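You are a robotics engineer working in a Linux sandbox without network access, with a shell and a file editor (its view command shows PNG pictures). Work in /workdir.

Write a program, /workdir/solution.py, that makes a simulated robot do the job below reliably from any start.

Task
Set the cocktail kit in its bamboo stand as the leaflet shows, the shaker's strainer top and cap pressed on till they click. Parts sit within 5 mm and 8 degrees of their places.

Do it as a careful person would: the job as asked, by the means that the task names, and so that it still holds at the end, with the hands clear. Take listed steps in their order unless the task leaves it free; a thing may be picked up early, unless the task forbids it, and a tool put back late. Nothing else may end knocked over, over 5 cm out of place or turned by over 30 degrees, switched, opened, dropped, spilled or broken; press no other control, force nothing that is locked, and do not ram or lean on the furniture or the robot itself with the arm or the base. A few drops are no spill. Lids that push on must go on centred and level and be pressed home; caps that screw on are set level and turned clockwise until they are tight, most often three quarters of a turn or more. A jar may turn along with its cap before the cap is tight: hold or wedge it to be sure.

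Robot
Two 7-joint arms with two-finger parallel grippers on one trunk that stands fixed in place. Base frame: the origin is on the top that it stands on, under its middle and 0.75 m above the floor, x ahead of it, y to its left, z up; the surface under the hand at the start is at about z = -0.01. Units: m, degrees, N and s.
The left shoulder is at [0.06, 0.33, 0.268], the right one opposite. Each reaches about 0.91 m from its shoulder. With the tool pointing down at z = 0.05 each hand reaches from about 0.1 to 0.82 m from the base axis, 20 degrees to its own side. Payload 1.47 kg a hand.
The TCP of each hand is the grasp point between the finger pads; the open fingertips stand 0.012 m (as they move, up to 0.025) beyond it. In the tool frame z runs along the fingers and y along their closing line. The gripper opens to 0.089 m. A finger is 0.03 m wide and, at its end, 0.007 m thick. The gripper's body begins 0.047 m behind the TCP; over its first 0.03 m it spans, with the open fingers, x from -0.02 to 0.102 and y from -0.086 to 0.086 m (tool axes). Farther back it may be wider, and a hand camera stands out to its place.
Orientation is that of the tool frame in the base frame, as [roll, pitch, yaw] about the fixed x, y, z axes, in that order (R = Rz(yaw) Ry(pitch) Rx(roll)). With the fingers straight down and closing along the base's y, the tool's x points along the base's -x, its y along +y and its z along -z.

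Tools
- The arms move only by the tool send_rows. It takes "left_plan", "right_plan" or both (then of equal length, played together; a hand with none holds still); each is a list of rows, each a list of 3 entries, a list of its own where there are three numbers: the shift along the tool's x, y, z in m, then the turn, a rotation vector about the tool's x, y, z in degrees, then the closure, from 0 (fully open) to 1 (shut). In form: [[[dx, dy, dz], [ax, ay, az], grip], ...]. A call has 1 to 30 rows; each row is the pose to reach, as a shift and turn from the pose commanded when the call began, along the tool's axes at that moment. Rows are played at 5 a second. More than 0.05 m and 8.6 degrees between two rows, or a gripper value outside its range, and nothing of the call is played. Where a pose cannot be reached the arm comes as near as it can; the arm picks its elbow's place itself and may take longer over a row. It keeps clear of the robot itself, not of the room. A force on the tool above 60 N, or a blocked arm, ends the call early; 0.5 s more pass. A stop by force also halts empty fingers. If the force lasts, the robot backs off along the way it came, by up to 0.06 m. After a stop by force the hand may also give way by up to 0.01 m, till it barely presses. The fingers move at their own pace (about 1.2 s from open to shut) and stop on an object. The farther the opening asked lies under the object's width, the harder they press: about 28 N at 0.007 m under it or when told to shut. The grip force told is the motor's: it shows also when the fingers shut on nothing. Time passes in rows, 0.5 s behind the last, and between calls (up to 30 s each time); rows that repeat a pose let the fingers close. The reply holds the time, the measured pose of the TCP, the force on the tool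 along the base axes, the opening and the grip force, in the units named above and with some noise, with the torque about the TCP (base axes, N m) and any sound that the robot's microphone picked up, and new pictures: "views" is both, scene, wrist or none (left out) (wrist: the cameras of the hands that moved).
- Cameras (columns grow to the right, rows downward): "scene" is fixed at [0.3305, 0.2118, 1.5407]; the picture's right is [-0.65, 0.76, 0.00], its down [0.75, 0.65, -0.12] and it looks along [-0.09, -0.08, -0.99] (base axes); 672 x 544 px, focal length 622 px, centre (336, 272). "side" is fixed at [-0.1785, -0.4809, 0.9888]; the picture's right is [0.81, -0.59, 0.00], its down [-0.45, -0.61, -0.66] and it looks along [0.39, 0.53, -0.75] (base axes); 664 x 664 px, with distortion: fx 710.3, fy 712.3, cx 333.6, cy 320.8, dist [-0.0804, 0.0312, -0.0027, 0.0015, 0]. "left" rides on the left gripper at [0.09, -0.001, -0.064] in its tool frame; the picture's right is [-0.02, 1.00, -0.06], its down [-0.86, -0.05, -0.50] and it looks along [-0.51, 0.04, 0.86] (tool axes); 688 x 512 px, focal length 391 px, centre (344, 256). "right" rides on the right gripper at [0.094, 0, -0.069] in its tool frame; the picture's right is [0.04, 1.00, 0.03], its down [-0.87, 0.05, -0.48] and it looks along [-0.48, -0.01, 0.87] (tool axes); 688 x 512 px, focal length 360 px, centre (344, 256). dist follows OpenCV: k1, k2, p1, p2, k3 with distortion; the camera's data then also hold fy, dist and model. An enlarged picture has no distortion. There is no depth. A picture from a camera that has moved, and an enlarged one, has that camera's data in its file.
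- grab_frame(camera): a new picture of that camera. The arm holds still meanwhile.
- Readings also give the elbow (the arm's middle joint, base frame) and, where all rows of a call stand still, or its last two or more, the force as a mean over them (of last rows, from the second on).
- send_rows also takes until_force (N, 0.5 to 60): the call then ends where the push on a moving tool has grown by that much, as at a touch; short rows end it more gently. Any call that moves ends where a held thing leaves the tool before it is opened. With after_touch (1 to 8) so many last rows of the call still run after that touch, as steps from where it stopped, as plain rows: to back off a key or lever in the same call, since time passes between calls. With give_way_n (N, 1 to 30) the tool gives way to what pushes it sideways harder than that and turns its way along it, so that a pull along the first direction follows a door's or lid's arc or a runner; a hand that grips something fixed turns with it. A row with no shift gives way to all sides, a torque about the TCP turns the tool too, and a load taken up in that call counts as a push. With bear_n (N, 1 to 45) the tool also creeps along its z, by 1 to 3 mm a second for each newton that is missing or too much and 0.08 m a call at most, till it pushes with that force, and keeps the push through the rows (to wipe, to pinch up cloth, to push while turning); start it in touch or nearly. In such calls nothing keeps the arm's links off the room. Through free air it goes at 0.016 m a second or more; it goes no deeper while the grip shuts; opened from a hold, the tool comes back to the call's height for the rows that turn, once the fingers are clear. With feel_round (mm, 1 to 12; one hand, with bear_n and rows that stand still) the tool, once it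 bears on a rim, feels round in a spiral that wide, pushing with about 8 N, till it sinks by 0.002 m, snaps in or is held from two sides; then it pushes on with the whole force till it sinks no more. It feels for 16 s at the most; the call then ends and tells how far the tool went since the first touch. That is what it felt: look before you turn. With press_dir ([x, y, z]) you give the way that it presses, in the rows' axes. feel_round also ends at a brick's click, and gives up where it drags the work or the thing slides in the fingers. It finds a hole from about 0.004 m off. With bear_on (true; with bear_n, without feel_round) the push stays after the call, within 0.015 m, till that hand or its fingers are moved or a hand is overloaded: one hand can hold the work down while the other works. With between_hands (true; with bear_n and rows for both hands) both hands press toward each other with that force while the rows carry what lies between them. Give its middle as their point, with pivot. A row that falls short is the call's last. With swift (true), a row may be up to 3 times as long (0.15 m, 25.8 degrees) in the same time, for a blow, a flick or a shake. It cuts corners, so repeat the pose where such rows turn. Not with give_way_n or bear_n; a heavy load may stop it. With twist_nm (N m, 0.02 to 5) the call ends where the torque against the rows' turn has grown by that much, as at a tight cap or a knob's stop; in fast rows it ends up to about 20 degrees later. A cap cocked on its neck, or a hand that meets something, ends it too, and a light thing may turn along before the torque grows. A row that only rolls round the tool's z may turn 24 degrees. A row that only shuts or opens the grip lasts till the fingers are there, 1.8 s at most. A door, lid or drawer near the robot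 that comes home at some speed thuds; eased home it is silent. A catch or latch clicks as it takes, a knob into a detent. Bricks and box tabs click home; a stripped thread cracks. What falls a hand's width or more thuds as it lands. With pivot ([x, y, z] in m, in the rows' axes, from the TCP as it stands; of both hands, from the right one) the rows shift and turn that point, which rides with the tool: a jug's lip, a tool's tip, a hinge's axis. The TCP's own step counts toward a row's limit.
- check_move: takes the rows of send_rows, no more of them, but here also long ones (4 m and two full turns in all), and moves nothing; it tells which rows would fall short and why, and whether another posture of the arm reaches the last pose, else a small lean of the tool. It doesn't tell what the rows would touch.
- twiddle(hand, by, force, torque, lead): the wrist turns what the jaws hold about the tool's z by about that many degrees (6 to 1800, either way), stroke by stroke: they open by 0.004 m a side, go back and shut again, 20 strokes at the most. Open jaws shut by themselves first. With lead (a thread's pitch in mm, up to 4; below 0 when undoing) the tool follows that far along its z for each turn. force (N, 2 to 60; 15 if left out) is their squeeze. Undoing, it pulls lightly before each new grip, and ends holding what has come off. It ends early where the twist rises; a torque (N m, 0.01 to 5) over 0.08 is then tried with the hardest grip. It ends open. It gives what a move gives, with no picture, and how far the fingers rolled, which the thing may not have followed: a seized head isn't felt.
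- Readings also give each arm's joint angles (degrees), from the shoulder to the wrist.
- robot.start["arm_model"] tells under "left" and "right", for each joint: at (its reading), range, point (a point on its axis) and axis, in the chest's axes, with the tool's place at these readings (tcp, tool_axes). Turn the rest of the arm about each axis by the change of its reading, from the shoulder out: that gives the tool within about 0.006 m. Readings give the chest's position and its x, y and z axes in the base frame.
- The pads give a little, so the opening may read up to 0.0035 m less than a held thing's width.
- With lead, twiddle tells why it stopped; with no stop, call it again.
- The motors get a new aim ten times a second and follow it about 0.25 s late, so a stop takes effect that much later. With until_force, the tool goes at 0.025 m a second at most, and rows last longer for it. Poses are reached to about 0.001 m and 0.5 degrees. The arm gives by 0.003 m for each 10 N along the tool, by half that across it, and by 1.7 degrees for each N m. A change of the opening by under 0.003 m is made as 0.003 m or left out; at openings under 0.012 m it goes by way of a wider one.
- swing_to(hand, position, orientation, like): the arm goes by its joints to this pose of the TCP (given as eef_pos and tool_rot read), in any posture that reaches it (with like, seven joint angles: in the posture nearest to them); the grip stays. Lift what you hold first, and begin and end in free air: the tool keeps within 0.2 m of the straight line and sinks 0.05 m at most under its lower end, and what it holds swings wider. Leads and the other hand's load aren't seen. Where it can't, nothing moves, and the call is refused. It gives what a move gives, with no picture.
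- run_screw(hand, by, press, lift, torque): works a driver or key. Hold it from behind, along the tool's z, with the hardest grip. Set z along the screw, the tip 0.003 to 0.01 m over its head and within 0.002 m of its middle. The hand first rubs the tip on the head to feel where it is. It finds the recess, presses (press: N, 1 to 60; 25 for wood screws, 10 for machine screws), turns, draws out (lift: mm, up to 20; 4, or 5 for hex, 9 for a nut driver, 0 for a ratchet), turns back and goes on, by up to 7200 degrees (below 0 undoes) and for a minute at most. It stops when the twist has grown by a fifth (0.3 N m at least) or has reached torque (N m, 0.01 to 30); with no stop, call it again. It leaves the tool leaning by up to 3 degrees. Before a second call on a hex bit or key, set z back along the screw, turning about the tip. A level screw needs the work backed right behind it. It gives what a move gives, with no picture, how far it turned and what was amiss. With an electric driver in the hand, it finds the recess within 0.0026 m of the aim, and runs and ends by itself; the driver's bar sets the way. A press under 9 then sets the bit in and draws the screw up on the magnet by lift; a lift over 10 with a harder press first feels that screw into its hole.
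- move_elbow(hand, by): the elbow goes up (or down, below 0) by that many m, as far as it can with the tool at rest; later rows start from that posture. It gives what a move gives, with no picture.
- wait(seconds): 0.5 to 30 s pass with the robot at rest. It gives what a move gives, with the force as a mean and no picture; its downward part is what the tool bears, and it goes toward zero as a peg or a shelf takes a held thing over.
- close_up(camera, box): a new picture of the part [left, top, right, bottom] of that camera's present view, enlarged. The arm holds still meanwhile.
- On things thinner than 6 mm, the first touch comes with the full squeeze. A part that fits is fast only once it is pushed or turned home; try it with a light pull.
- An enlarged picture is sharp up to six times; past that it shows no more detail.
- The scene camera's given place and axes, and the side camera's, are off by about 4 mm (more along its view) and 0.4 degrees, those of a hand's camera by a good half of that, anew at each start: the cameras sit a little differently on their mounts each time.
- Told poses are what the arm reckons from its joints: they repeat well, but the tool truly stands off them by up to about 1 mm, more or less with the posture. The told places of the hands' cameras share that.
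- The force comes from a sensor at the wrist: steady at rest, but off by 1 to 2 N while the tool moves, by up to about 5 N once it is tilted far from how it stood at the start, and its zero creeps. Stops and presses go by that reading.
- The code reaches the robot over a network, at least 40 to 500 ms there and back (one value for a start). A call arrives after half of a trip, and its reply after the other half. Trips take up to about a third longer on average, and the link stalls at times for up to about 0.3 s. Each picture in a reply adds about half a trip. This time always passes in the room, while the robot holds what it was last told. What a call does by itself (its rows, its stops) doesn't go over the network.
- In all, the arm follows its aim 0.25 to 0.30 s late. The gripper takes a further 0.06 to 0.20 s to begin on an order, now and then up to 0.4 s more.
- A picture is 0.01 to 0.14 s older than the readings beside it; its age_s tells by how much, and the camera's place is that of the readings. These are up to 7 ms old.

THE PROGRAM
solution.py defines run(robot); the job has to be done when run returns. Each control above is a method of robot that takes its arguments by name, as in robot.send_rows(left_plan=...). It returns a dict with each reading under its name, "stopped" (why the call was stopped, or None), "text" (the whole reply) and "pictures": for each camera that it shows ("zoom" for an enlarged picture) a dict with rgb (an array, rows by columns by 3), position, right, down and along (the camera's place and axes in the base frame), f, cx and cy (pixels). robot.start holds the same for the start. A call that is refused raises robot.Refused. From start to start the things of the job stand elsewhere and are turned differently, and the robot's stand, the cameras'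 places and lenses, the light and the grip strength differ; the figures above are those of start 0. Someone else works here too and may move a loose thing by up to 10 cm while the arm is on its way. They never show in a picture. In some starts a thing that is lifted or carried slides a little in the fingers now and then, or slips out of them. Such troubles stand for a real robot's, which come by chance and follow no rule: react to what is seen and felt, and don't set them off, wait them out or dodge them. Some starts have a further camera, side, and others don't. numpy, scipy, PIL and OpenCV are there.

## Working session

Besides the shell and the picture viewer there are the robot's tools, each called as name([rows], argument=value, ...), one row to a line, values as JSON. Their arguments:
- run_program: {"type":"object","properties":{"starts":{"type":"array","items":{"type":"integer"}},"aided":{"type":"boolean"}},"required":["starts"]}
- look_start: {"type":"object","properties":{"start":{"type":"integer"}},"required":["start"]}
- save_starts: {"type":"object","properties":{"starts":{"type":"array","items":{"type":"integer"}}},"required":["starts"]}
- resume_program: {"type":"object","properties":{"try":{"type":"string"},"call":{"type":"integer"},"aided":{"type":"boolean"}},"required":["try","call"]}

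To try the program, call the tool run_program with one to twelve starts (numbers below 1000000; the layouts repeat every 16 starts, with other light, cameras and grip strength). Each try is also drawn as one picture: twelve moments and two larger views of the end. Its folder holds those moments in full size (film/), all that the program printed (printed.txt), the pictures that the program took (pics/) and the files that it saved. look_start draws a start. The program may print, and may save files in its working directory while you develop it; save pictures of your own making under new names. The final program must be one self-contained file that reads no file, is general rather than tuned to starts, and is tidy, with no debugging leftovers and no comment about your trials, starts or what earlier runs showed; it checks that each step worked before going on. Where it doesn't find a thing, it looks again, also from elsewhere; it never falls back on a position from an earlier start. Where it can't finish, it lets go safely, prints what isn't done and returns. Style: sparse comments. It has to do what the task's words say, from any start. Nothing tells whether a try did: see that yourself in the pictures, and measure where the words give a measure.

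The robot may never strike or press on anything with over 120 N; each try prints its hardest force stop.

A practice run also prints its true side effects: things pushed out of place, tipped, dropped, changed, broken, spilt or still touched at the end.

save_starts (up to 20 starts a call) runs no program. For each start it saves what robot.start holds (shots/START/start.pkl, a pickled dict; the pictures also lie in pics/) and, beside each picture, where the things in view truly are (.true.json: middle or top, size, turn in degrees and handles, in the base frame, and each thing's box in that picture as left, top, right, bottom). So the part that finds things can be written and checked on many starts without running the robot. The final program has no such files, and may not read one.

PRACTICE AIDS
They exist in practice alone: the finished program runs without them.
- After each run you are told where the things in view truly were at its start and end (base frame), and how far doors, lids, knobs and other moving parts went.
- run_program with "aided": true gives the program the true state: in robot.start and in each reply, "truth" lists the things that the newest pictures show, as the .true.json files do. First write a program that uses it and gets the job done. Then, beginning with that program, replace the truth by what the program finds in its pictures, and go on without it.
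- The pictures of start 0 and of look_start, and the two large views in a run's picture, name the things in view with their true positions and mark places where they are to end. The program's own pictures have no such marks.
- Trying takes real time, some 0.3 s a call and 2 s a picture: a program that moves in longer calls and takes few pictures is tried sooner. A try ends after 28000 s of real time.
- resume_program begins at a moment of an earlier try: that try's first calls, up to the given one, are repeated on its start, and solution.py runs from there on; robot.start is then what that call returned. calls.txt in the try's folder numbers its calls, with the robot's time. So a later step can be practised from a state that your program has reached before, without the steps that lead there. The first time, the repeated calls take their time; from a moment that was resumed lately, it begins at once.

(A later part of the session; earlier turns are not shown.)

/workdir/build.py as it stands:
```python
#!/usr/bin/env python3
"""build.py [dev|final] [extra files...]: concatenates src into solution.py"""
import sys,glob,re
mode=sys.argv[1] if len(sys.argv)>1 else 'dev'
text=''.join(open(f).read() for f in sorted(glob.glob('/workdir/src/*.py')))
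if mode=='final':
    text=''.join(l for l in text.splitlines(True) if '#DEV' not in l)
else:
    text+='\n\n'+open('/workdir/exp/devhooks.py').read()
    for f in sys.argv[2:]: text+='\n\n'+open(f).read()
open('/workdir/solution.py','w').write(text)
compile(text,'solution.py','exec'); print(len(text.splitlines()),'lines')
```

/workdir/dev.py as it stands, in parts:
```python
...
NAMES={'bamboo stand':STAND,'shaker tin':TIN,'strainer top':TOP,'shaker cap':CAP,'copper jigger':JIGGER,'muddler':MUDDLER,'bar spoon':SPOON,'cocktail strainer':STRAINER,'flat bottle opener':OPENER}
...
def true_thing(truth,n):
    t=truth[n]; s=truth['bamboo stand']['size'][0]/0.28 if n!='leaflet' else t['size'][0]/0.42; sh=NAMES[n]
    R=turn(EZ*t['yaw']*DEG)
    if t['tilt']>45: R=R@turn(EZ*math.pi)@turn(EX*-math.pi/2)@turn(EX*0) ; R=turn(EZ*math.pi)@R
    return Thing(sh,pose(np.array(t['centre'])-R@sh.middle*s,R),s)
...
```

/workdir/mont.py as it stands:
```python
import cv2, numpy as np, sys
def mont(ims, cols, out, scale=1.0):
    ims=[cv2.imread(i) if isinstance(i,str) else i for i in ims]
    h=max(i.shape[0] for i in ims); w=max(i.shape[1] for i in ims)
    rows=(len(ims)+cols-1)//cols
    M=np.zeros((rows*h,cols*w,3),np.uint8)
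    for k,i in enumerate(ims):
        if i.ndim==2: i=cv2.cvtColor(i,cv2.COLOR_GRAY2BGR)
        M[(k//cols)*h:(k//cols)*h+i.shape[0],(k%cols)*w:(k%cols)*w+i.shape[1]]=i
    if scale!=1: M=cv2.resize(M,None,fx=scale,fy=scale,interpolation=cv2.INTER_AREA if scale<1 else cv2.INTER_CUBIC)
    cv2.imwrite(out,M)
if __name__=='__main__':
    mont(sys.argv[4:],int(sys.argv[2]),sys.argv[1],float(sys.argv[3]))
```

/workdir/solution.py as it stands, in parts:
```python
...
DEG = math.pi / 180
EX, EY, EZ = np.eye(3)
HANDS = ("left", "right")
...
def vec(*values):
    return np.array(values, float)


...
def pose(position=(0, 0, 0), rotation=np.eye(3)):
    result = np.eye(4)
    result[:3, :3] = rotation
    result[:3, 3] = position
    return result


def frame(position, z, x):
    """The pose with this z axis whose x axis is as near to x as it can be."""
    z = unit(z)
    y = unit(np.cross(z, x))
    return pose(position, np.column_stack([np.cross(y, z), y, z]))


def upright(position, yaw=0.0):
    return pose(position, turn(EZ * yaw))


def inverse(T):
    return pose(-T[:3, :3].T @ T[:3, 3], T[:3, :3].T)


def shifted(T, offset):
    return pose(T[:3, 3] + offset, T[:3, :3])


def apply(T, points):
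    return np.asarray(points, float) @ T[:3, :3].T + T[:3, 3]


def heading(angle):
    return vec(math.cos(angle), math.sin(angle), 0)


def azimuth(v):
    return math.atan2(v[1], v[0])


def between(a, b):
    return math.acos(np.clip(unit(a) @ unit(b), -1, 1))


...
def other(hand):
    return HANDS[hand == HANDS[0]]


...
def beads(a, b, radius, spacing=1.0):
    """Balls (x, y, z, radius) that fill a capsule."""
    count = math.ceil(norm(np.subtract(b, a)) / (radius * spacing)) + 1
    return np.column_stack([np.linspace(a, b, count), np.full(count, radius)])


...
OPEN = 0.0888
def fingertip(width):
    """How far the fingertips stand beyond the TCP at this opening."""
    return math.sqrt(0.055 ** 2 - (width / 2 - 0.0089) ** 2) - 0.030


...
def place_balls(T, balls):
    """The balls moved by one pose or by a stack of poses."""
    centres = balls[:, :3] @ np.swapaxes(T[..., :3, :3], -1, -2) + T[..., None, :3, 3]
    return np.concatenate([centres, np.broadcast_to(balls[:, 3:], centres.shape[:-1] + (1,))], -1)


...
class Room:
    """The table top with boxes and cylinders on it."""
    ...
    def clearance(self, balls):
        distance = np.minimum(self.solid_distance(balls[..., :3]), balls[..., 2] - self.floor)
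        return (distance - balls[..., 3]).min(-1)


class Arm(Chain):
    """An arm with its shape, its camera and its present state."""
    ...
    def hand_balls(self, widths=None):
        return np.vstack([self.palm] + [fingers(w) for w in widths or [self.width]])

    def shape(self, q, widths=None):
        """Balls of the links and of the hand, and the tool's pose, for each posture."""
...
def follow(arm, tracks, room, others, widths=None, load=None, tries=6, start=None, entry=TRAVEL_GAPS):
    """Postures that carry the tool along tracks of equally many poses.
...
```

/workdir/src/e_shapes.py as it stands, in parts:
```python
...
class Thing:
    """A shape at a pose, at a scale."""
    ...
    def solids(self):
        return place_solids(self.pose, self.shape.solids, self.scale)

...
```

View /workdir/v/a.png

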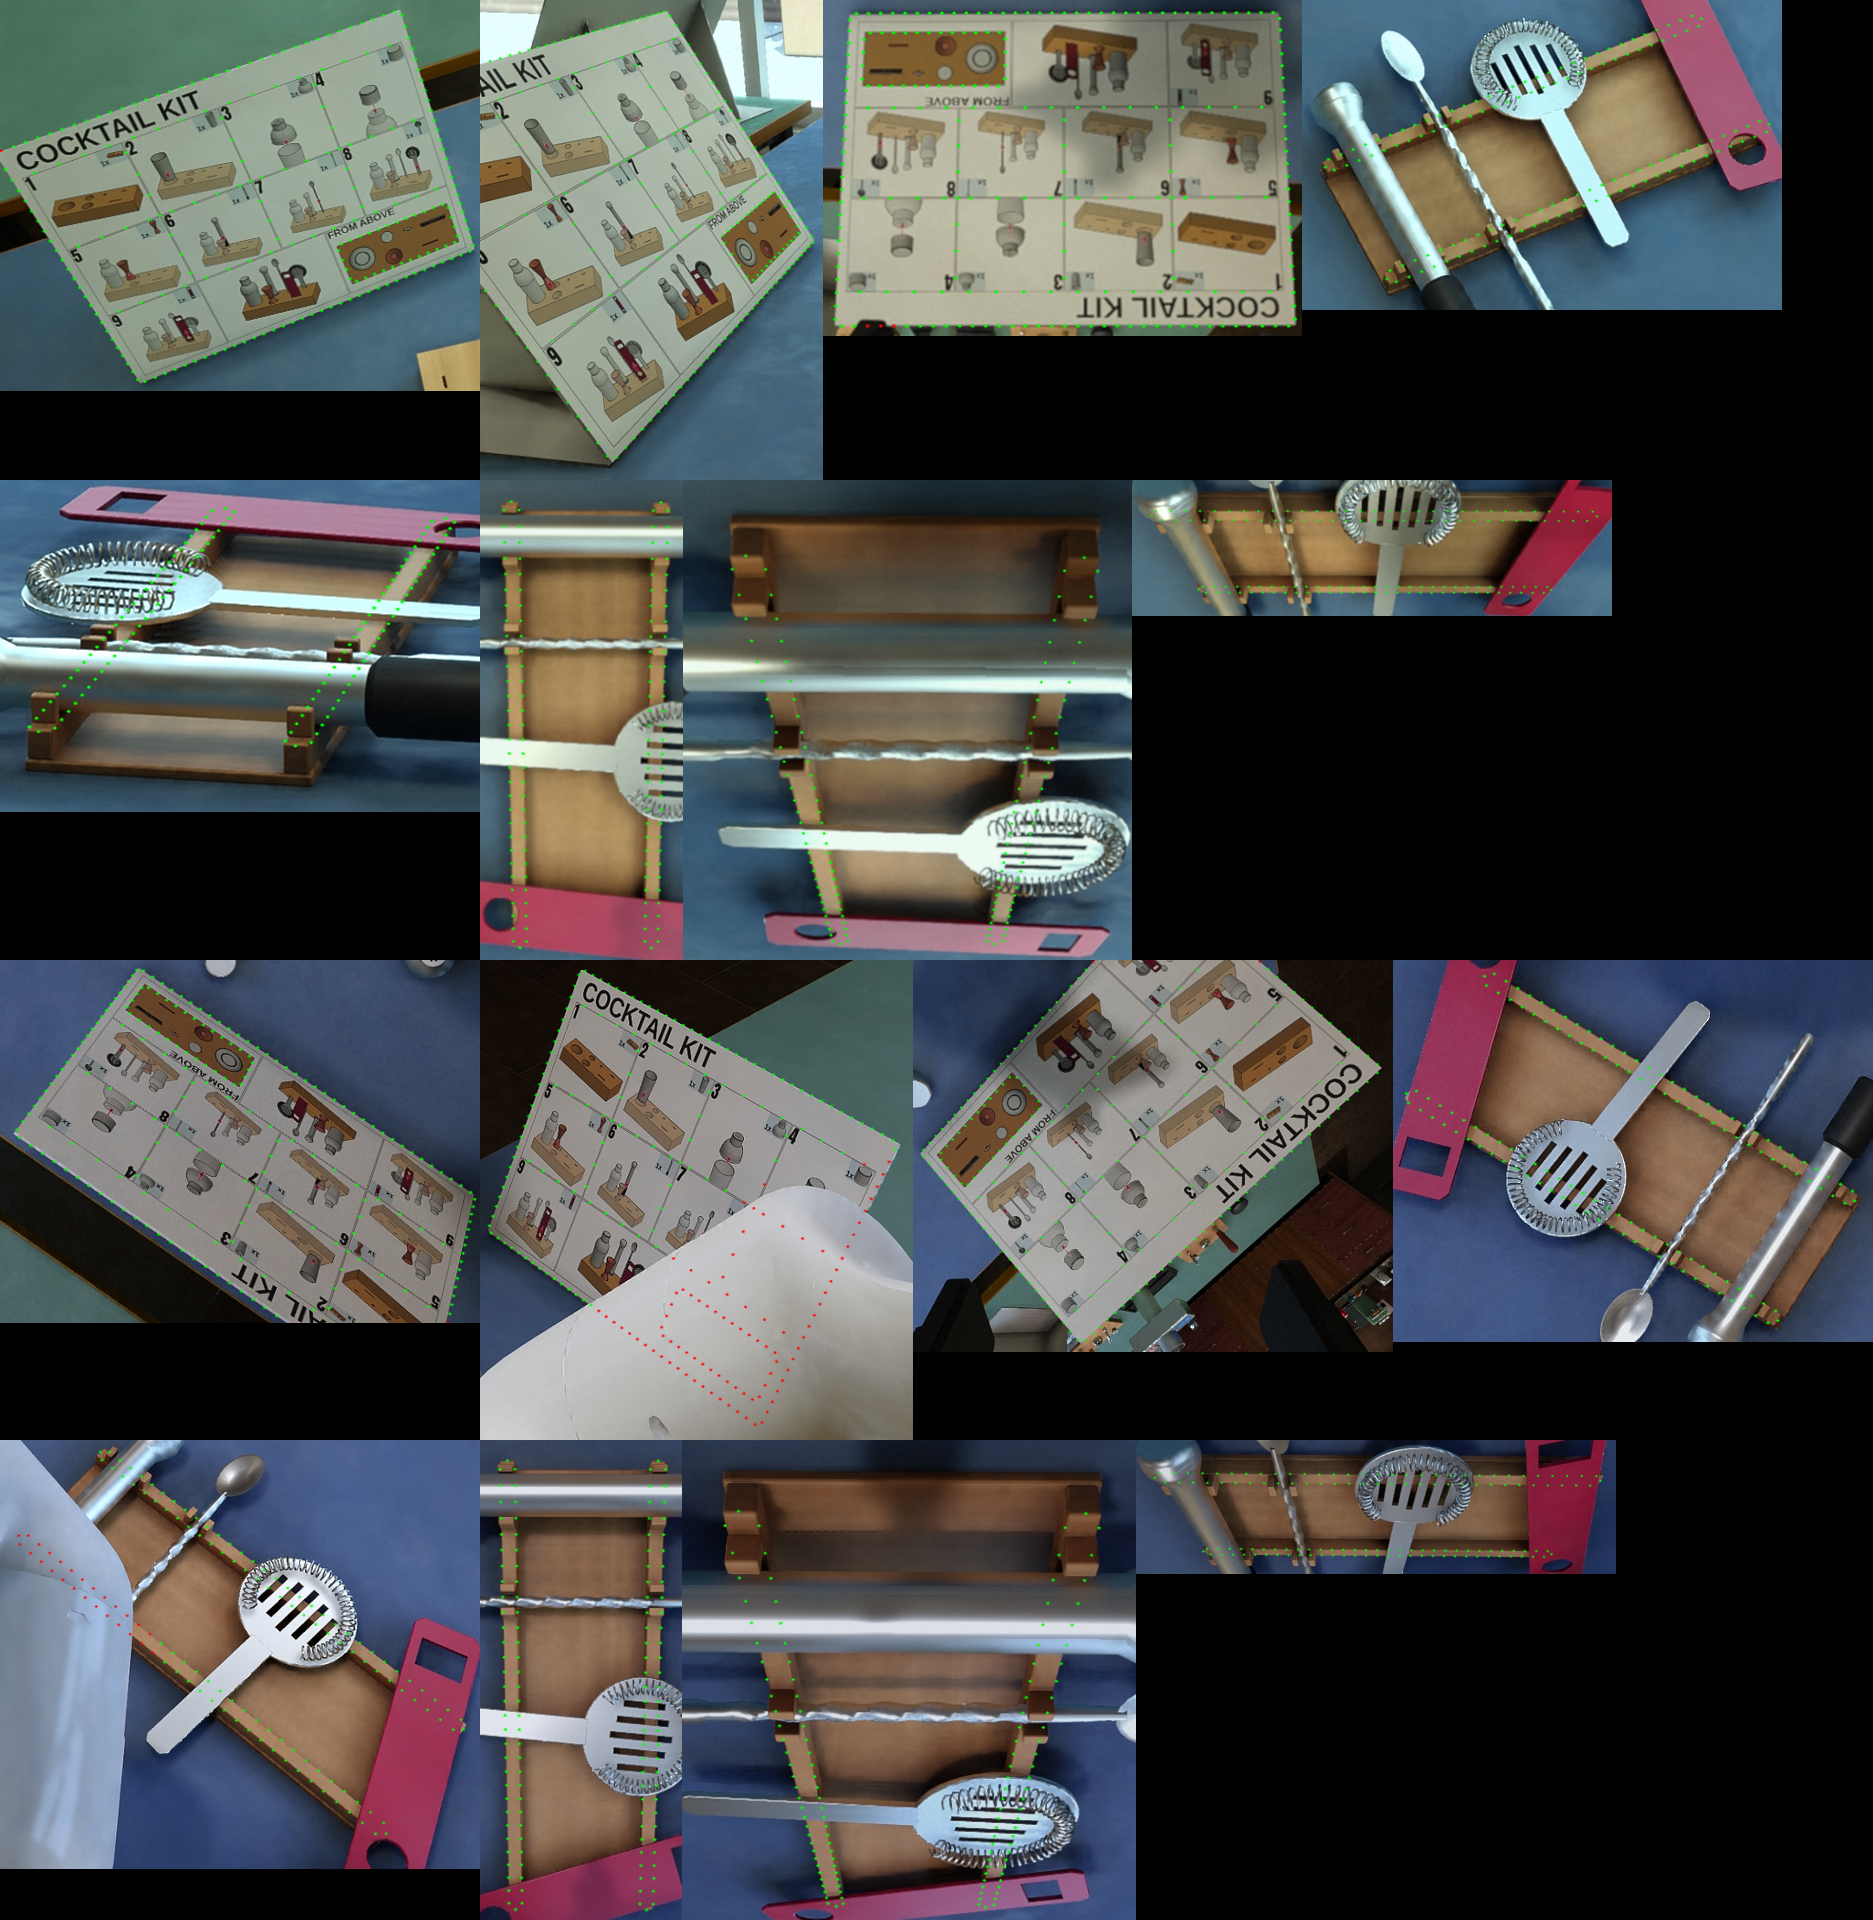

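```bash
cd /workdir
cat > src/h_plan.py <<'E'


# ------------------------------------------------------- grasps and places

class Part:
    """Where a part goes and how it may be gripped, in mm at scale 1.

    mouth is the middle of the opening that takes it, on its base; depth is how far it sinks from there.
    turns is the number of turns about its axis that look alike; grips are (height, width, cost).
    """

    def __init__(self, shape, base, mouth, depth, turns, grips, slant=0):
        self.shape, self.base, self.name = shape, base, shape.name
        self.mouth, self.depth, self.turns = vec(*mouth) * MM, depth * MM, turns
        self.grips, self.slant = grips, slant * DEG

    def above(self, base, height):
        """The part's pose at this height over the mouth."""
        return base.pose @ pose(self.mouth * base.scale + EZ * height)

    def seated(self, base):
        return Thing(self.shape, self.above(base, -self.depth * base.scale), base.scale)


ROUND = 16
PARTS = (
    Part(TIN, STAND, (-95, 0, 48), 36, ROUND, [(105, 59.2, 0), (70, 57, 1)]),
    Part(TOP, TIN, (0, 0, 105), 9, ROUND, [(46, 32.6, 0), (8, 63, 2)]),
    Part(CAP, TOP, (0, 0, 52), 16, ROUND, [(18, 35.2, 0)]),
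    Part(JIGGER, STAND, (-22, -25.5, 48), 14, ROUND, [(88, 41.8, 0)]),
    Part(MUDDLER, STAND, (-22, 30, 48), 36, ROUND, [(105, 19, 0), (92, 19, 0.2), (142, 19, 0.4)], 45),
    Part(SPOON, STAND, (30, 30, 48), 36, 1, [(120, 5.2, 0), (105, 5.2, 0.1), (90, 5.2, 0.3)], 45),
    Part(STRAINER, STAND, (95, 30, 48), 36, 1, [(72, 15, 0), (64, 15, 0.3)], 45),
    Part(OPENER, STAND, (72, -28, 48), 36, 2, [(100, 38, 0), (85, 38, 0.1), (72, 38, 0.3), (150, 38, 0.5)], 45),
)
SPARE = 0.018
HOVER = 0.004


class Grasp:
    """A tool pose in a part's own frame."""

    def __init__(self, T, width, point, cost):
        self.pose, self.width, self.point, self.cost = T, width, point, cost
        self.opening = min(width + SPARE, OPEN)
        self.widths = [width + 0.006, self.opening]

    def load(self, thing):
        """Balls round the thing, in the tool's frame."""
        balls = []
        for P, half, radius in thing.at(inverse(self.pose)).solids():
            girth = math.hypot(*half[:2]) + radius
            end = EZ * max(half[2] - 0.4 * girth, 0)
            balls.append(place_balls(P, beads(-end, end, 1.1 * girth, 1 if girth > 0.01 else 3)))
        return np.vstack(balls)


def spins(T, count):
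    return [T @ upright((0, 0, 0), 2 * math.pi * k / count) for k in range(count)]


def hand_clear(arm, poses, room, widths, need=0.002):
    return room.clearance(place_balls(np.array(poses), arm.hand_balls(widths))) > need


def grasps(arm, part, thing, room):
    """Each way to grip the thing, with the tool poses at which the hand has room for it."""
    up = thing.pose[2, :3]
    standing = abs(up[2]) > 0.9
    side = heading(azimuth(up)) if isinstance(part.shape.pieces[0], Lathe) else EY * (1 if up[1] > 0 else -1)
    stances = np.array(spins(thing.pose, ROUND if standing and part.turns == ROUND else 2 if standing else 1))
    found = []
    for (height, width, cost), slant, flip in itertools.product(part.grips, np.arange(0, 181, 15) * DEG, (1, -1)):
        z = -math.cos(slant) * EZ - math.sin(slant) * side
        x = flip * (math.cos(slant) * side - math.sin(slant) * EZ)
        if z @ up > 0.05 or standing and flip < 0 and abs(z[2]) > 0.99:
            continue
        point, width = EZ * height * MM * thing.scale, width * MM * thing.scale
        corner = 0.0 if standing else np.clip(-1.7 * x @ up, -1, 1)
        for edge in np.arange(0, 0.96, 0.06):
            on_pad = vec(0.015 * corner * edge, 0, fingertip(width) - 0.018 * (1 - edge))
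            awkward = abs(slant - part.slant) * 1.5 + 0.8 * (flip < 0 < part.slant) + 2 * edge ** 3
            grasp = Grasp(frame(point, z, x) @ pose(-on_pad), width, point, cost + awkward)
            poses = stances @ grasp.pose
            clear = hand_clear(arm, poses, room, grasp.widths)
            if clear.any():
                found.append((grasp, poses[clear]))
                break
    return sorted(found, key=lambda each: each[0].cost)


def backed(T, distance, rise=0.0):
    return shifted(T, EZ * rise - T[:3, 2] * distance)


def pick_track(T):
    return [backed(T, 0.05, 0.06), backed(T, 0.04), T, backed(T, 0, 0.05), backed(T, 0, 0.1)]


def place_track(T, depth):
    return [backed(T, 0, depth + 0.09), backed(T, 0, depth + 0.045), backed(T, 0, depth), backed(T, 0, depth / 2),
            T, backed(T, 0.03), backed(T, 0.06), backed(T, 0.07, 0.03)]


ENTRY_GAPS = vec(0.015, 0.012, 0.03, 0.025)


def plan_pick(arm, grasp, poses, room, others):
    """(cost, tool pose, postures), the best first."""
    ways = follow(arm, [pick_track(T) for T in poses], room, others, grasp.widths, np.zeros((0, 4)),
                  tries=max(5, 24 // len(poses)), entry=ENTRY_GAPS)
    return [(cost, poses[i], postures) for cost, i, postures in ways]


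def plan_place(arm, grasp, thing, goals, depth, room, others):
    """(cost, the thing's pose, postures), the best first."""
    tracks = np.array([place_track(goal @ grasp.pose, depth) for goal in goals])
    free = np.flatnonzero(hand_clear(arm, tracks, room, grasp.widths).all(1))
    if not len(free):
        return []
    tight = 0.6 * ~hand_clear(arm, tracks, room, grasp.widths, 0.009).all(1)
    ways = follow(arm, tracks[free], room, others, grasp.widths, grasp.load(thing),
                  tries=max(5, 24 // len(free)), entry=ENTRY_GAPS)
    return sorted(((cost + tight[free[i]], goals[free[i]], postures) for cost, i, postures in ways),
                  key=lambda way: way[0])


PARK = np.radians([-50, -35, 0, 80, 0, 115, -60])


def plan_transfer(arms, part, thing, goals, depth, room_with, room_without):
    """(cost, arm, grasp, tool pose, postures) for taking the thing to one of the goals, the best first."""
    plans = []
    for grasp, poses in grasps(arms["right"], part, thing, room_with):
        if plans and grasp.cost + 1.5 > min(plan[0] for plan in plans):
            break
        for hand, arm in arms.items():
            others = arms[other(hand)].balls(PARK)
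            places = plan_place(arm, grasp, thing, goals, depth, room_without, others)
            picks = plan_pick(arm, grasp, poses, room_with, others) if places else []
            if picks:
                plans.append((grasp.cost + picks[0][0] + places[0][0], arm, grasp, *picks[0][1:]))
    return sorted(plans, key=lambda plan: plan[0])
E
cat > exp/t9.py <<'E'
from dev import *
def layout(n):
    start=pickle.load(open(f'shots/{n}/start.pkl','rb')); truth={}
    for k in (n,n+16):
        for f in glob.glob(f'shots/{k}/pics/*.true.json'):
            d=json.load(open(f))
            for t in (d if isinstance(d,list) else d['things']): truth.setdefault(t['name'],t)
    return start,truth
if __name__=='__main__':
  for n in map(int,sys.argv[1:]):
    start,truth=layout(n)
    arms={h:Arm(start,h) for h in HANDS}
    for a in arms.values(): a.q=PARK
    things={NAMES[k]:true_thing(truth,k) for k in truth if k in NAMES}
    floor=things[STAND].pose[2,3]
    room=lambda *w:Room(floor,[s for k,t in things.items() if k not in w for s in t.solids()])
    print('layout',n,'stand',truth['bamboo stand']['centre'],truth['bamboo stand']['yaw'],'rest',truth['tool rest']['centre'],truth['tool rest']['yaw'])
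    for p in PARTS:
        goal=p.seated(things[p.base]); t=time.time()
        if p.shape in things:
            pl=plan_transfer(arms,p,things[p.shape],spins(goal.pose,p.turns),p.depth*goal.scale,room(),room(p.shape))
            def d(x):
                g=x[2]; c=apply(inverse(g.pose),g.point)
                return '%s %.1f h%d a%d%s pad(%d,%d)'%(x[1].hand[0],x[0],g.point[2]*1e3/goal.scale+.5,between(g.pose[:3,2],-EZ)/DEG+.5,'+' if g.pose[2,0]<=1e-6 else '-',c[0]*1e3,(fingertip(g.width)-c[2])*1e3)
            print('  %-18s %.1fs n=%d'%(p.name,time.time()-t,len(pl)),' | '.join(map(d,pl[:2])))
        things[p.shape]=goal
E
./py exp/t9.py 0 1 2 3 4 5 6 7 > v/a.txt & ./py exp/t9.py 8 9 10 11 12 13 14 15 > v/b.txt; wait; cat v/a.txt v/b.txt
```

```text
layout 0 stand [0.273, 0.075, 0.014] -85.0 rest [0.324, -0.28, 0.001] -81.0
  shaker tin         0.8s n=2 r 1.2 h105 a0+ pad(0,17) | l 1.8 h105 a0+ pad(0,17)
  strainer top       1.4s n=5 l 2.5 h46 a15+ pad(0,7) | l 2.9 h46 a15- pad(0,7)
  shaker cap         1.2s n=6 l 2.0 h18 a0+ pad(0,15) | l 2.0 h18 a15+ pad(0,12)
  jigger             1.5s n=6 l 2.7 h88 a45+ pad(0,18) | l 2.9 h88 a30+ pad(0,17)
  muddler            1.0s n=2 r 1.4 h105 a45+ pad(-3,13) | l 2.1 h105 a45+ pad(-3,13)
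  bar spoon          1.8s n=6 r 3.0 h120 a30+ pad(-9,6) | r 3.2 h105 a30+ pad(-9,6)
  cocktail strainer  1.5s n=5 r 4.1 h72 a45+ pad(-9,6) | r 4.4 h72 a45- pad(11,3)
  bottle opener      2.0s n=3 r 2.7 h150 a30+ pad(-6,10) | r 3.6 h100 a30+ pad(-8,8)
layout 1 stand [0.453, 0.006, 0.017] 160.0 rest [0.307, -0.269, 0.005] -96.0
  shaker tin         0.7s n=2 r 1.3 h105 a0+ pad(0,17) | l 1.7 h105 a0+ pad(0,17)
  strainer top       0.9s n=2 r 2.2 h46 a0+ pad(0,9) | l 3.6 h46 a0+ pad(0,9)
  shaker cap         1.2s n=6 r 2.2 h18 a15- pad(0,13) | r 2.3 h18 a0+ pad(0,16)
  jigger             0.6s n=2 l 1.8 h88 a15+ pad(0,17) | l 2.1 h88 a0+ pad(0,17)
  muddler            1.1s n=2 r 1.3 h105 a45+ pad(-3,13) | l 3.8 h105 a45+ pad(-3,13)
  bar spoon          1.8s n=3 r 3.6 h105 a30+ pad(-9,6) | r 3.9 h90 a30+ pad(-9,6)
  cocktail strainer  1.7s n=6 r 4.0 h64 a30+ pad(-13,1) | r 4.2 h72 a45+ pad(-9,6)
  bottle opener      3.1s n=3 r 4.0 h72 a30+ pad(-8,8) | r 4.1 h85 a30+ pad(-8,8)
layout 2 stand [0.243, 0.102, 0.02] -4.0 rest [0.453, -0.279, 0.008] -84.0
  shaker tin         0.7s n=2 r 1.5 h105 a0+ pad(0,17) | l 2.6 h105 a0+ pad(0,17)
  strainer top       1.8s n=4 l 3.4 h46 a30+ pad(0,3) | r 4.0 h46 a30+ pad(0,3)
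  shaker cap         1.0s n=5 r 2.5 h18 a15- pad(0,11) | l 2.8 h18 a15+ pad(0,11)
  jigger             0.9s n=4 l 2.1 h88 a30+ pad(0,18) | l 3.0 h88 a15- pad(0,17)
  muddler            2.0s n=7 r 2.4 h105 a45+ pad(-4,12) | r 2.7 h105 a60+ pad(-3,12)
  bar spoon          1.9s n=6 r 3.0 h120 a45- pad(9,6) | r 3.6 h120 a45+ pad(-9,6)
  cocktail strainer  0.9s n=2 r 2.3 h72 a45+ pad(-10,5) | r 3.6 h64 a45+ pad(-9,7)
  bottle opener      4.2s n=17 r 3.6 h85 a45+ pad(-8,7) | r 3.7 h85 a60+ pad(-7,7)
layout 3 stand [0.416, -0.028, 0.023] -153.0 rest [0.232, 0.132, 0.011] 98.0
  shaker tin         0.8s n=1 r 1.0 h105 a0+ pad(0,17)
  strainer top       1.1s n=1 l 1.6 h46 a0+ pad(0,8)
  shaker cap         1.2s n=5 r 2.2 h18 a15+ pad(0,12) | r 2.4 h18 a15- pad(0,12)
  jigger             0.4s n=2 r 1.0 h88 a0+ pad(0,17) | l 3.1 h88 a0+ pad(0,17)
  muddler            2.3s n=5 r 2.4 h105 a60+ pad(-3,12) | r 2.8 h92 a60+ pad(-3,12)
  bar spoon          2.1s n=0 
  cocktail strainer  1.5s n=1 r 7.5 h64 a75- pad(4,6)
  bottle opener      3.4s n=0 
layout 4 stand [0.252, 0.083, 0.023] -9.0 rest [0.272, -0.246, 0.01] -128.0
  shaker tin         0.7s n=1 l 1.9 h105 a0+ pad(0,17)
  strainer top       1.2s n=2 l 2.3 h46 a15+ pad(0,7) | l 2.6 h46 a0+ pad(0,9)
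  shaker cap         1.5s n=9 r 2.5 h18 a15+ pad(0,12) | l 2.6 h18 a30+ pad(0,10)
  jigger             0.4s n=2 l 1.5 h88 a0+ pad(0,17) | r 3.4 h88 a0+ pad(0,17)
  muddler            1.6s n=4 r 2.1 h105 a45+ pad(-3,13) | r 2.4 h105 a30+ pad(-2,14)
  bar spoon          2.0s n=6 r 3.1 h120 a45- pad(9,6) | r 3.3 h90 a30+ pad(-9,6)
  cocktail strainer  1.4s n=6 r 3.2 h64 a45+ pad(-8,8) | r 3.4 h72 a60+ pad(-7,7)
  bottle opener      2.3s n=8 r 2.5 h150 a45+ pad(-6,10) | r 2.8 h85 a30+ pad(-8,8)
layout 5 stand [0.23, 0.118, 0.018] 178.0 rest [0.271, -0.196, 0.005] -102.0
  shaker tin         0.8s n=2 l 0.9 h105 a0+ pad(0,17) | r 1.5 h105 a0+ pad(0,17)
  strainer top       1.7s n=5 l 3.2 h46 a30+ pad(0,3) | r 3.6 h46 a30+ pad(0,3)
  shaker cap         1.1s n=6 r 2.2 h18 a15- pad(0,13) | l 2.3 h18 a15+ pad(0,13)
  jigger             0.3s n=1 l 1.6 h88 a0+ pad(0,18)
  muddler            1.6s n=8 r 1.9 h105 a60+ pad(-3,13) | l 2.0 h105 a60+ pad(-3,13)
  bar spoon          1.5s n=3 r 4.3 h105 a30+ pad(-9,6) | r 5.4 h120 a30+ pad(-13,1)
  cocktail strainer  1.0s n=0 
  bottle opener      2.1s n=0 
layout 6 stand [0.227, -0.027, 0.014] 60.0 rest [0.3, -0.344, 0.002] -68.0
  shaker tin         0.7s n=2 l 1.1 h105 a0+ pad(0,18) | r 2.2 h105 a0+ pad(0,18)
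  strainer top       1.7s n=3 l 4.0 h46 a30+ pad(0,3) | r 4.4 h46 a30+ pad(0,3)
  shaker cap         1.0s n=5 l 2.0 h18 a15+ pad(0,13) | l 2.5 h18 a15- pad(0,13)
  jigger             0.3s n=2 r 1.5 h88 a0+ pad(0,18) | l 1.9 h88 a0+ pad(0,18)
  muddler            2.1s n=14 r 2.4 h105 a30+ pad(-2,14) | l 2.8 h105 a45+ pad(-3,13)
  bar spoon          1.4s n=4 r 2.4 h120 a45+ pad(-9,6) | r 2.7 h105 a45+ pad(-9,6)
  cocktail strainer  0.8s n=1 r 1.9 h72 a45+ pad(-9,6)
  bottle opener      1.3s n=1 r 1.7 h85 a45+ pad(-8,8)
layout 7 stand [0.301, -0.007, 0.017] -45.0 rest [0.273, -0.276, 0.005] -69.0
  shaker tin         1.4s n=4 l 2.0 h105 a30+ pad(0,17) | l 2.3 h105 a15+ pad(0,18)
  strainer top       1.0s n=1 l 2.0 h46 a0+ pad(0,8)
  shaker cap         0.6s n=1 r 1.8 h18 a0+ pad(0,14)
  jigger             1.3s n=6 l 2.7 h88 a45+ pad(0,17) | l 2.7 h88 a30+ pad(0,17)
  muddler            1.1s n=2 l 1.4 h105 a45+ pad(-4,12) | r 2.4 h105 a45+ pad(-4,12)
  bar spoon          1.4s n=4 l 2.8 h105 a30+ pad(-9,6) | r 3.4 h105 a30+ pad(-9,6)
  cocktail strainer  1.2s n=4 r 5.9 h64 a45+ pad(-8,7) | r 6.0 h72 a45+ pad(-9,6)
  bottle opener      2.4s n=2 r 4.4 h150 a30+ pad(-6,10) | r 4.8 h150 a45+ pad(-7,9)
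layout 8 stand [0.139, -0.142, 0.015] -175.0 rest [0.405, -0.436, 0.003] -73.0
  shaker tin         0.9s n=2 r 1.8 h105 a0+ pad(0,18) | l 2.0 h105 a0+ pad(0,18)
  strainer top       1.2s n=4 r 2.3 h46 a15+ pad(0,6) | r 2.9 h46 a0+ pad(0,8)
  shaker cap         1.0s n=6 r 2.4 h18 a15+ pad(0,12) | r 2.5 h18 a15- pad(0,12)
  jigger             0.3s n=2 l 1.6 h88 a0+ pad(0,17) | r 2.5 h88 a0+ pad(0,17)
  muddler            2.4s n=2 r 3.8 h105 a30+ pad(-3,13) | r 5.9 h105 a15+ pad(-13,1)
  bar spoon          1.6s n=5 r 3.8 h120 a45+ pad(-9,6) | r 4.2 h105 a30+ pad(-9,6)
  cocktail strainer  0.9s n=0 
  bottle opener      2.3s n=0 
layout 9 stand [0.255, -0.062, 0.02] 23.0 rest [0.377, -0.317, 0.007] -84.0
  shaker tin         0.8s n=3 l 1.7 h105 a15+ pad(0,17) | l 2.3 h105 a0+ pad(0,18)
  strainer top       1.0s n=2 l 1.6 h46 a0+ pad(0,9) | r 1.9 h46 a0+ pad(0,9)
  shaker cap         1.6s n=1 l 6.3 h18 a45- pad(0,8)
  jigger             0.4s n=1 l 1.0 h88 a0+ pad(0,17)
  muddler            1.8s n=7 r 2.1 h105 a30+ pad(-2,14) | r 2.4 h105 a45+ pad(-3,13)
  bar spoon          1.3s n=1 r 2.1 h120 a45+ pad(-9,6)
  cocktail strainer  0.8s n=1 r 2.0 h72 a45+ pad(-9,6)
  bottle opener      1.3s n=1 r 1.7 h100 a45+ pad(-8,8)
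layout 10 stand [0.332, 0.056, 0.015] 13.0 rest [0.24, -0.186, 0.002] -109.0
  shaker tin         1.0s n=2 l 1.8 h105 a15+ pad(0,17) | l 2.6 h105 a0+ pad(0,17)
  strainer top       1.9s n=5 r 3.2 h46 a30+ pad(0,3) | l 3.3 h46 a30+ pad(0,3)
  shaker cap         1.1s n=5 r 2.2 h18 a15- pad(0,13) | r 2.3 h18 a15+ pad(0,13)
  jigger             0.3s n=1 l 1.0 h88 a0+ pad(0,17)
  muddler            1.8s n=8 l 2.2 h105 a60+ pad(-3,13) | r 2.3 h105 a30+ pad(-2,14)
  bar spoon          1.6s n=5 r 2.6 h120 a45+ pad(-9,6) | r 2.7 h105 a30+ pad(-9,6)
  cocktail strainer  1.3s n=7 r 2.7 h72 a45+ pad(-9,6) | r 2.8 h72 a60+ pad(-7,7)
  bottle opener      1.9s n=5 r 2.4 h150 a45+ pad(-6,10) | r 2.6 h85 a30+ pad(-8,8)
layout 11 stand [0.336, 0.034, 0.02] 96.0 rest [0.241, -0.3, 0.007] -86.0
  shaker tin         1.0s n=4 l 1.6 h105 a15+ pad(0,17) | r 2.2 h105 a15+ pad(0,17)
  strainer top       1.6s n=6 r 2.7 h46 a15+ pad(0,7) | l 3.0 h46 a15+ pad(0,7)
  shaker cap         1.7s n=8 l 2.5 h18 a30+ pad(0,11) | r 2.7 h18 a30- pad(0,11)
  jigger             1.2s n=3 l 2.7 h88 a30+ pad(0,18) | l 3.3 h88 a30- pad(0,18)
  muddler            1.5s n=6 r 1.8 h105 a30+ pad(-2,14) | r 2.0 h105 a45+ pad(-2,14)
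  bar spoon          1.8s n=7 r 2.8 h105 a30+ pad(-9,6) | r 3.1 h120 a45+ pad(-9,6)
  cocktail strainer  1.5s n=5 r 4.0 h72 a45- pad(9,6) | r 4.0 h72 a45+ pad(-9,6)
  bottle opener      2.4s n=4 r 3.6 h85 a30+ pad(-8,8) | r 3.6 h72 a30+ pad(-8,7)
layout 12 stand [0.336, 0.29, 0.015] 99.0 rest [0.262, -0.122, 0.003] -100.0
  shaker tin         0.7s n=1 l 1.4 h105 a0+ pad(0,17)
  strainer top       1.5s n=3 r 3.1 h46 a15- pad(0,7) | r 3.2 h46 a15+ pad(0,7)
  shaker cap         1.7s n=1 l 7.9 h18 a60- pad(0,7)
  jigger             0.9s n=5 l 1.9 h88 a30+ pad(0,18) | l 2.8 h88 a15- pad(0,18)
  muddler            1.9s n=7 l 2.6 h105 a30+ pad(-2,14) | l 2.7 h105 a45+ pad(-3,13)
  bar spoon          1.2s n=1 l 2.0 h120 a45+ pad(-9,6)
  cocktail strainer  0.9s n=2 l 2.8 h72 a45+ pad(-9,6) | l 3.5 h64 a45+ pad(-9,7)
  bottle opener      2.2s n=4 l 3.8 h100 a45+ pad(-8,8) | l 4.8 h85 a45+ pad(-8,8)
layout 13 stand [0.245, -0.075, 0.02] -40.0 rest [0.355, -0.389, 0.007] -90.0
  shaker tin         1.2s n=5 l 2.2 h105 a15+ pad(0,17) | r 2.3 h105 a15+ pad(0,17)
  strainer top       1.1s n=2 l 1.3 h46 a0+ pad(0,9) | r 1.8 h46 a0+ pad(0,9)
  shaker cap         2.0s n=6 r 4.2 h18 a30+ pad(0,11) | r 4.5 h18 a45+ pad(0,5)
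  jigger             0.3s n=2 l 1.2 h88 a0+ pad(0,18) | r 1.4 h88 a0+ pad(0,18)
  muddler            1.2s n=2 r 1.6 h92 a45+ pad(-3,13) | r 1.8 h105 a45+ pad(-3,13)
  bar spoon          1.5s n=2 r 5.0 h105 a30+ pad(-9,6) | r 5.5 h120 a30+ pad(-13,1)
  cocktail strainer  1.1s n=0 
  bottle opener      2.2s n=3 r 4.6 h150 a30+ pad(-9,6) | r 4.9 h100 a30+ pad(-8,8)
layout 14 stand [0.501, -0.043, 0.019] 30.0 rest [0.268, 0.097, 0.005] 167.0
  shaker tin         1.5s n=2 r 2.2 h105 a30- pad(0,18) | r 2.5 h105 a30+ pad(0,18)
  strainer top       1.0s n=1 r 1.0 h46 a0+ pad(0,10)
  shaker cap         0.5s n=1 r 1.4 h18 a0+ pad(0,18)
  jigger             0.3s n=1 r 0.9 h88 a0+ pad(0,17)
  muddler            1.9s n=6 l 2.1 h105 a75+ pad(0,15) | l 2.6 h92 a60+ pad(-2,14)
  bar spoon          1.6s n=5 r 3.6 h105 a45+ pad(-9,6) | r 3.6 h120 a45+ pad(-9,6)
  cocktail strainer  1.4s n=6 r 4.5 h64 a45+ pad(-8,8) | r 4.6 h72 a45+ pad(-10,5)
  bottle opener      3.8s n=15 r 4.9 h72 a45- pad(9,7) | r 5.2 h100 a60+ pad(-6,8)
layout 15 stand [0.233, 0.161, 0.015] 3.0 rest [0.445, -0.182, 0.002] -111.0
  shaker tin         1.2s n=5 l 2.4 h105 a30+ pad(0,17) | r 2.4 h105 a30+ pad(0,17)
  strainer top       1.0s n=2 l 2.2 h46 a15+ pad(0,7) | l 3.0 h46 a0+ pad(0,9)
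  shaker cap         1.0s n=7 l 2.6 h18 a30+ pad(0,12) | l 3.1 h18 a30- pad(0,12)
  jigger             0.4s n=2 r 1.2 h88 a0+ pad(0,17) | l 1.9 h88 a0+ pad(0,17)
  muddler            2.4s n=9 l 3.1 h105 a90+ pad(0,18) | r 3.5 h105 a45+ pad(-2,14)
  bar spoon          1.9s n=6 r 3.7 h120 a45+ pad(-9,6) | r 3.7 h120 a45- pad(9,6)
  cocktail strainer  1.0s n=3 r 2.1 h72 a60+ pad(-6,8) | r 2.6 h64 a45+ pad(-8,8)
  bottle opener      1.5s n=3 r 2.1 h72 a45+ pad(-8,8) | r 3.0 h85 a45+ pad(-8,8)
```

```bash
cd /workdir && cat > exp/t10.py <<'E'
from dev import *
from exp.t9 import layout
for n in map(int,sys.argv[1:]):
    start,truth=layout(n)
    arms={h:Arm(start,h) for h in HANDS}
    for a in arms.values(): a.q=PARK
    if n==3: print(np.degrees([a.low,a.high]))
    things={NAMES[k]:true_thing(truth,k) for k in truth if k in NAMES}
    floor=things[STAND].pose[2,3]
    room=lambda *w:Room(floor,[s for k,t in things.items() if k not in w for s in t.solids()])
    print('layout',n,'stand',truth['bamboo stand']['centre'],truth['bamboo stand']['yaw'],'rest',truth['tool rest']['centre'],truth['tool rest']['yaw'],'leaf',truth['leaflet']['centre'],truth['leaflet']['yaw'])
    for p in PARTS:
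        goal=p.seated(things[p.base]); t=time.time()
        if p.shape in (SPOON,STRAINER,OPENER):
            print(' ',p.name); out=[]
            for g,poses in grasps(arms['right'],p,things[p.shape],room()):
                r=''
                goals=spins(goal.pose,p.turns)
                tr=np.array([place_track(x@g.pose,p.depth*goal.scale) for x in goals]); fr=hand_clear(a,tr,room(p.shape),g.widths).all(1).sum()
                for h,a in arms.items():
                    o=arms[other(h)].balls(PARK)
                    r+=' '+h[0]+':'+('K' if plan_pick(a,g,poses,room(),o) else '-')+('P' if plan_place(a,g,things[p.shape],goals,p.depth*goal.scale,room(p.shape),o) else '-')
                al=between(g.pose[:3,2],-EZ)/DEG+.5
                if al<100: out.append('h%d a%d%s f%d'%(g.point[2]*1e3/goal.scale+.5,al,'+' if g.pose[2,0]<=1e-6 else '-',fr)+r)
            print('     ',' | '.join(sorted(out)))
        things[p.shape]=goal
E
./py exp/t10.py 3 5 > v/a.txt & ./py exp/t10.py 8 13 > v/b.txt; wait; cat v/a.txt v/b.txt; python3 mont.py v/m.png 2 1 shots/{3,5,8,13}/pics/000_side.png
```

```text
[[-175. -116. -175.   -3. -175.  -95. -175.]
 [ 175.  118.  175.  181.  175.  178.  175.]]
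layout 3 stand [0.416, -0.028, 0.023] -153.0 rest [0.232, 0.132, 0.011] 98.0 leaf [0.324, -0.575, 0.142] 134.0
  bar spoon
      h105 a30+ f1 l:-P r:-P | h105 a45+ f1 l:-P r:-P | h105 a45- f1 l:-P r:-P | h105 a90+ f0 l:K- r:K- | h105 a90- f0 l:K- r:K- | h120 a30+ f1 l:-P r:-P | h120 a45+ f1 l:-P r:-P | h120 a45- f1 l:-P r:-P | h120 a90+ f0 l:K- r:K- | h120 a90- f0 l:K- r:K- | h90 a30+ f1 l:-P r:-P | h90 a45+ f0 l:-- r:-- | h90 a90+ f0 l:K- r:K- | h90 a90- f0 l:K- r:K-
  cocktail strainer
      h64 a30+ f1 l:KP r:-P | h64 a45+ f1 l:-P r:-P | h64 a45- f1 l:-- r:-P | h64 a60+ f0 l:K- r:-- | h64 a60- f1 l:KP r:-P | h64 a75+ f0 l:K- r:K- | h64 a75- f1 l:K- r:KP | h64 a90+ f0 l:-- r:K- | h64 a90- f0 l:-- r:K- | h72 a45+ f1 l:-P r:-P | h72 a45- f1 l:-- r:-P | h72 a60+ f0 l:K- r:-- | h72 a60- f1 l:KP r:-P | h72 a75+ f0 l:-- r:-- | h72 a75- f1 l:-- r:-P | h72 a90+ f0 l:-- r:K- | h72 a90- f0 l:-- r:K-
  bottle opener
      h100 a30+ f1 l:-P r:-P | h100 a45+ f1 l:-P r:-P | h100 a45- f1 l:-P r:-P | h100 a60+ f1 l:-P r:-- | h100 a60- f1 l:-P r:-- | h100 a75+ f1 l:-- r:-- | h100 a75- f1 l:-- r:-- | h100 a90+ f0 l:-- r:-- | h100 a90- f1 l:-- r:-- | h150 a30+ f1 l:-P r:-P | h150 a45+ f1 l:-P r:-P | h150 a45- f1 l:-P r:-P | h150 a60+ f1 l:-P r:-- | h150 a60- f1 l:-P r:-- | h150 a75+ f1 l:-- r:-- | h150 a75- f1 l:-- r:-- | h150 a90+ f1 l:-- r:-- | h150 a90- f1 l:-- r:-- | h72 a30+ f1 l:-P r:-P | h72 a45+ f1 l:-- r:-P | h72 a45- f1 l:-P r:-P | h72 a60+ f0 l:-- r:-- | h72 a60- f1 l:-- r:-- | h72 a75+ f0 l:-- r:-- | h72 a75- f1 l:-- r:-- | h72 a90+ f0 l:-- r:-- | h72 a90- f0 l:-- r:-- | h85 a30+ f1 l:-P r:-P | h85 a45+ f1 l:-P r:-P | h85 a45- f1 l:-P r:-P | h85 a60+ f1 l:-P r:-- | h85 a60- f1 l:-P r:-- | h85 a75+ f0 l:-- r:-- | h85 a75- f1 l:-- r:-- | h85 a90+ f0 l:-- r:-- | h85 a90- f1 l:--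 r:--
layout 5 stand [0.23, 0.118, 0.018] 178.0 rest [0.271, -0.196, 0.005] -102.0 leaf [0.658, 0.439, 0.117] -92.0
  bar spoon
      h105 a30+ f1 l:-P r:KP | h105 a45+ f1 l:KP r:K- | h105 a90+ f0 l:K- r:K- | h105 a90- f0 l:K- r:K- | h120 a30+ f1 l:-- r:KP | h120 a45+ f1 l:K- r:K- | h120 a45- f1 l:K- r:K- | h120 a90+ f0 l:K- r:K- | h120 a90- f0 l:K- r:K- | h90 a30+ f1 l:-P r:K- | h90 a45+ f0 l:K- r:K- | h90 a90+ f0 l:K- r:K- | h90 a90- f0 l:K- r:K-
  cocktail strainer
      h64 a30+ f1 l:K- r:K- | h64 a45+ f1 l:K- r:K- | h64 a45- f1 l:K- r:K- | h64 a60+ f1 l:K- r:K- | h64 a60- f1 l:K- r:K- | h72 a45+ f1 l:K- r:K- | h72 a45- f1 l:K- r:K- | h72 a60+ f1 l:K- r:K- | h72 a60- f1 l:K- r:K- | h72 a75+ f0 l:K- r:K- | h72 a75- f1 l:K- r:K-
  bottle opener
      h100 a30+ f1 l:-- r:K- | h100 a45+ f1 l:-- r:K- | h100 a45- f1 l:-- r:K- | h100 a60+ f1 l:-- r:K- | h100 a60- f1 l:-- r:K- | h100 a75+ f1 l:-- r:K- | h100 a75- f1 l:-- r:K- | h150 a30+ f1 l:-P r:K- | h150 a45+ f1 l:-- r:K- | h150 a45- f1 l:-- r:K- | h150 a60+ f1 l:-- r:K- | h150 a60- f1 l:-- r:K- | h150 a75+ f1 l:-- r:K- | h150 a75- f1 l:-- r:K- | h150 a90+ f1 l:-- r:-- | h150 a90- f1 l:-- r:-- | h72 a30+ f1 l:-- r:K- | h72 a45+ f1 l:-- r:K- | h72 a45- f1 l:-- r:K- | h72 a60+ f1 l:-- r:K- | h72 a60- f1 l:-- r:K- | h72 a75+ f0 l:-- r:-- | h72 a75- f1 l:-- r:-- | h85 a30+ f1 l:-- r:K- | h85 a45+ f1 l:-- r:K- | h85 a45- f1 l:-- r:K- | h85 a60+ f1 l:-- r:K- | h85 a60- f1 l:-- r:K- | h85 a75+ f1 l:-- r:K- | h85 a75- f1 l:-- r:-- | h85 a90+ f0 l:-- r:-- | h85 a90- f1 l:K- r:--
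layout 8 stand [0.139, -0.142, 0.015] -175.0 rest [0.405, -0.436, 0.003] -73.0 leaf [0.51, 0.12, 0.135] -85.0
  bar spoon
      h105 a30+ f1 l:-- r:KP | h105 a45+ f1 l:-- r:K- | h105 a45- f1 l:-- r:KP | h105 a60+ f0 l:-- r:K- | h105 a60- f0 l:-- r:K- | h105 a90+ f0 l:-- r:K- | h105 a90- f0 l:-- r:K- | h120 a30+ f1 l:-- r:KP | h120 a45+ f1 l:-- r:KP | h120 a45- f1 l:-- r:KP | h120 a60+ f1 l:-- r:K- | h120 a60- f1 l:-- r:K- | h120 a90+ f0 l:-- r:K- | h120 a90- f0 l:-- r:K- | h90 a30+ f1 l:-- r:KP | h90 a45+ f0 l:-- r:K- | h90 a60+ f0 l:-- r:K- | h90 a60- f0 l:-- r:K- | h90 a90+ f0 l:-- r:K- | h90 a90- f0 l:-- r:K-
  cocktail strainer
      h72 a45+ f1 l:-- r:K- | h72 a45- f1 l:-- r:K- | h72 a60+ f1 l:-- r:K- | h72 a60- f1 l:-- r:K-
  bottle opener
      h100 a45+ f1 l:-- r:K- | h100 a45- f1 l:-- r:K- | h150 a30+ f1 l:-P r:-P | h150 a45+ f1 l:-- r:K- | h150 a45- f1 l:-- r:K- | h150 a60+ f1 l:-- r:K- | h150 a60- f1 l:-- r:K- | h150 a75+ f1 l:-- r:K- | h150 a75- f1 l:-- r:K- | h150 a90+ f1 l:-- r:K- | h150 a90- f1 l:-- r:K- | h72 a30+ f1 l:-- r:K- | h72 a45+ f1 l:-- r:K- | h72 a45- f1 l:-- r:K- | h72 a60+ f1 l:-- r:K- | h72 a60- f1 l:-- r:K- | h72 a75+ f0 l:-- r:K- | h72 a75- f1 l:-- r:K- | h72 a90+ f0 l:-- r:K- | h72 a90- f1 l:-- r:K- | h85 a30+ f1 l:-- r:K- | h85 a45+ f1 l:-- r:K- | h85 a45- f1 l:-- r:K- | h85 a60+ f1 l:-- r:K- | h85 a60- f1 l:-- r:K- | h85 a75+ f0 l:-- r:K- | h85 a75- f1 l:-- r:K- | h85 a90+ f0 l:-- r:K- | h85 a90- f1 l:-- r:K-
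layout 13 stand [0.245, -0.075, 0.02] -40.0 rest [0.355, -0.389, 0.007] -90.0 leaf [0.621, 0.112, 0.121] -88.0
  bar spoon
      h105 a30+ f1 l:-P r:KP | h105 a45+ f1 l:-- r:K- | h105 a45- f1 l:-- r:K- | h105 a90+ f0 l:-- r:K- | h105 a90- f0 l:-- r:K- | h120 a30+ f1 l:-P r:KP | h120 a45+ f1 l:-- r:K- | h120 a45- f1 l:-- r:K- | h90 a30+ f1 l:-- r:K- | h90 a45+ f0 l:-- r:K- | h90 a90+ f0 l:-- r:K- | h90 a90- f0 l:-- r:K-
  cocktail strainer
      h64 a30+ f1 l:-P r:KP | h64 a45+ f1 l:-- r:K- | h64 a45- f1 l:-- r:K- | h64 a60+ f1 l:-- r:K- | h64 a60- f1 l:-- r:K- | h72 a45+ f1 l:-- r:K- | h72 a45- f1 l:-- r:K- | h72 a60+ f1 l:-- r:K- | h72 a60- f1 l:-- r:K- | h72 a75+ f0 l:-- r:K- | h72 a75- f1 l:-- r:K-
  bottle opener
      h100 a30+ f1 l:-- r:KP | h100 a45+ f1 l:-- r:K- | h100 a45- f1 l:-- r:K- | h100 a60+ f1 l:-- r:K- | h100 a60- f1 l:-- r:K- | h100 a75+ f1 l:-- r:K- | h100 a75- f1 l:-- r:K- | h100 a90+ f0 l:-- r:K- | h100 a90- f1 l:-- r:K- | h150 a30+ f1 l:-- r:KP | h150 a45+ f1 l:-- r:K- | h150 a45- f1 l:-- r:K- | h150 a60+ f1 l:-- r:K- | h150 a60- f1 l:-- r:K- | h150 a75+ f1 l:-- r:K- | h150 a75- f1 l:-- r:K- | h72 a30+ f1 l:-- r:K- | h72 a45+ f1 l:-- r:K- | h72 a45- f1 l:-- r:K- | h72 a60+ f1 l:-- r:K- | h72 a60- f1 l:-- r:K- | h72 a75+ f0 l:-- r:K- | h72 a75- f1 l:-- r:K- | h85 a30+ f1 l:-- r:KP | h85 a45+ f1 l:-- r:K- | h85 a45- f1 l:-- r:K- | h85 a60+ f1 l:-- r:K- | h85 a60- f1 l:-- r:K- | h85 a75+ f1 l:-- r:K- | h85 a75- f1 l:-- r:K- | h85 a90+ f0 l:-- r:K- | h85 a90- f1 l:-- r:K-
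```

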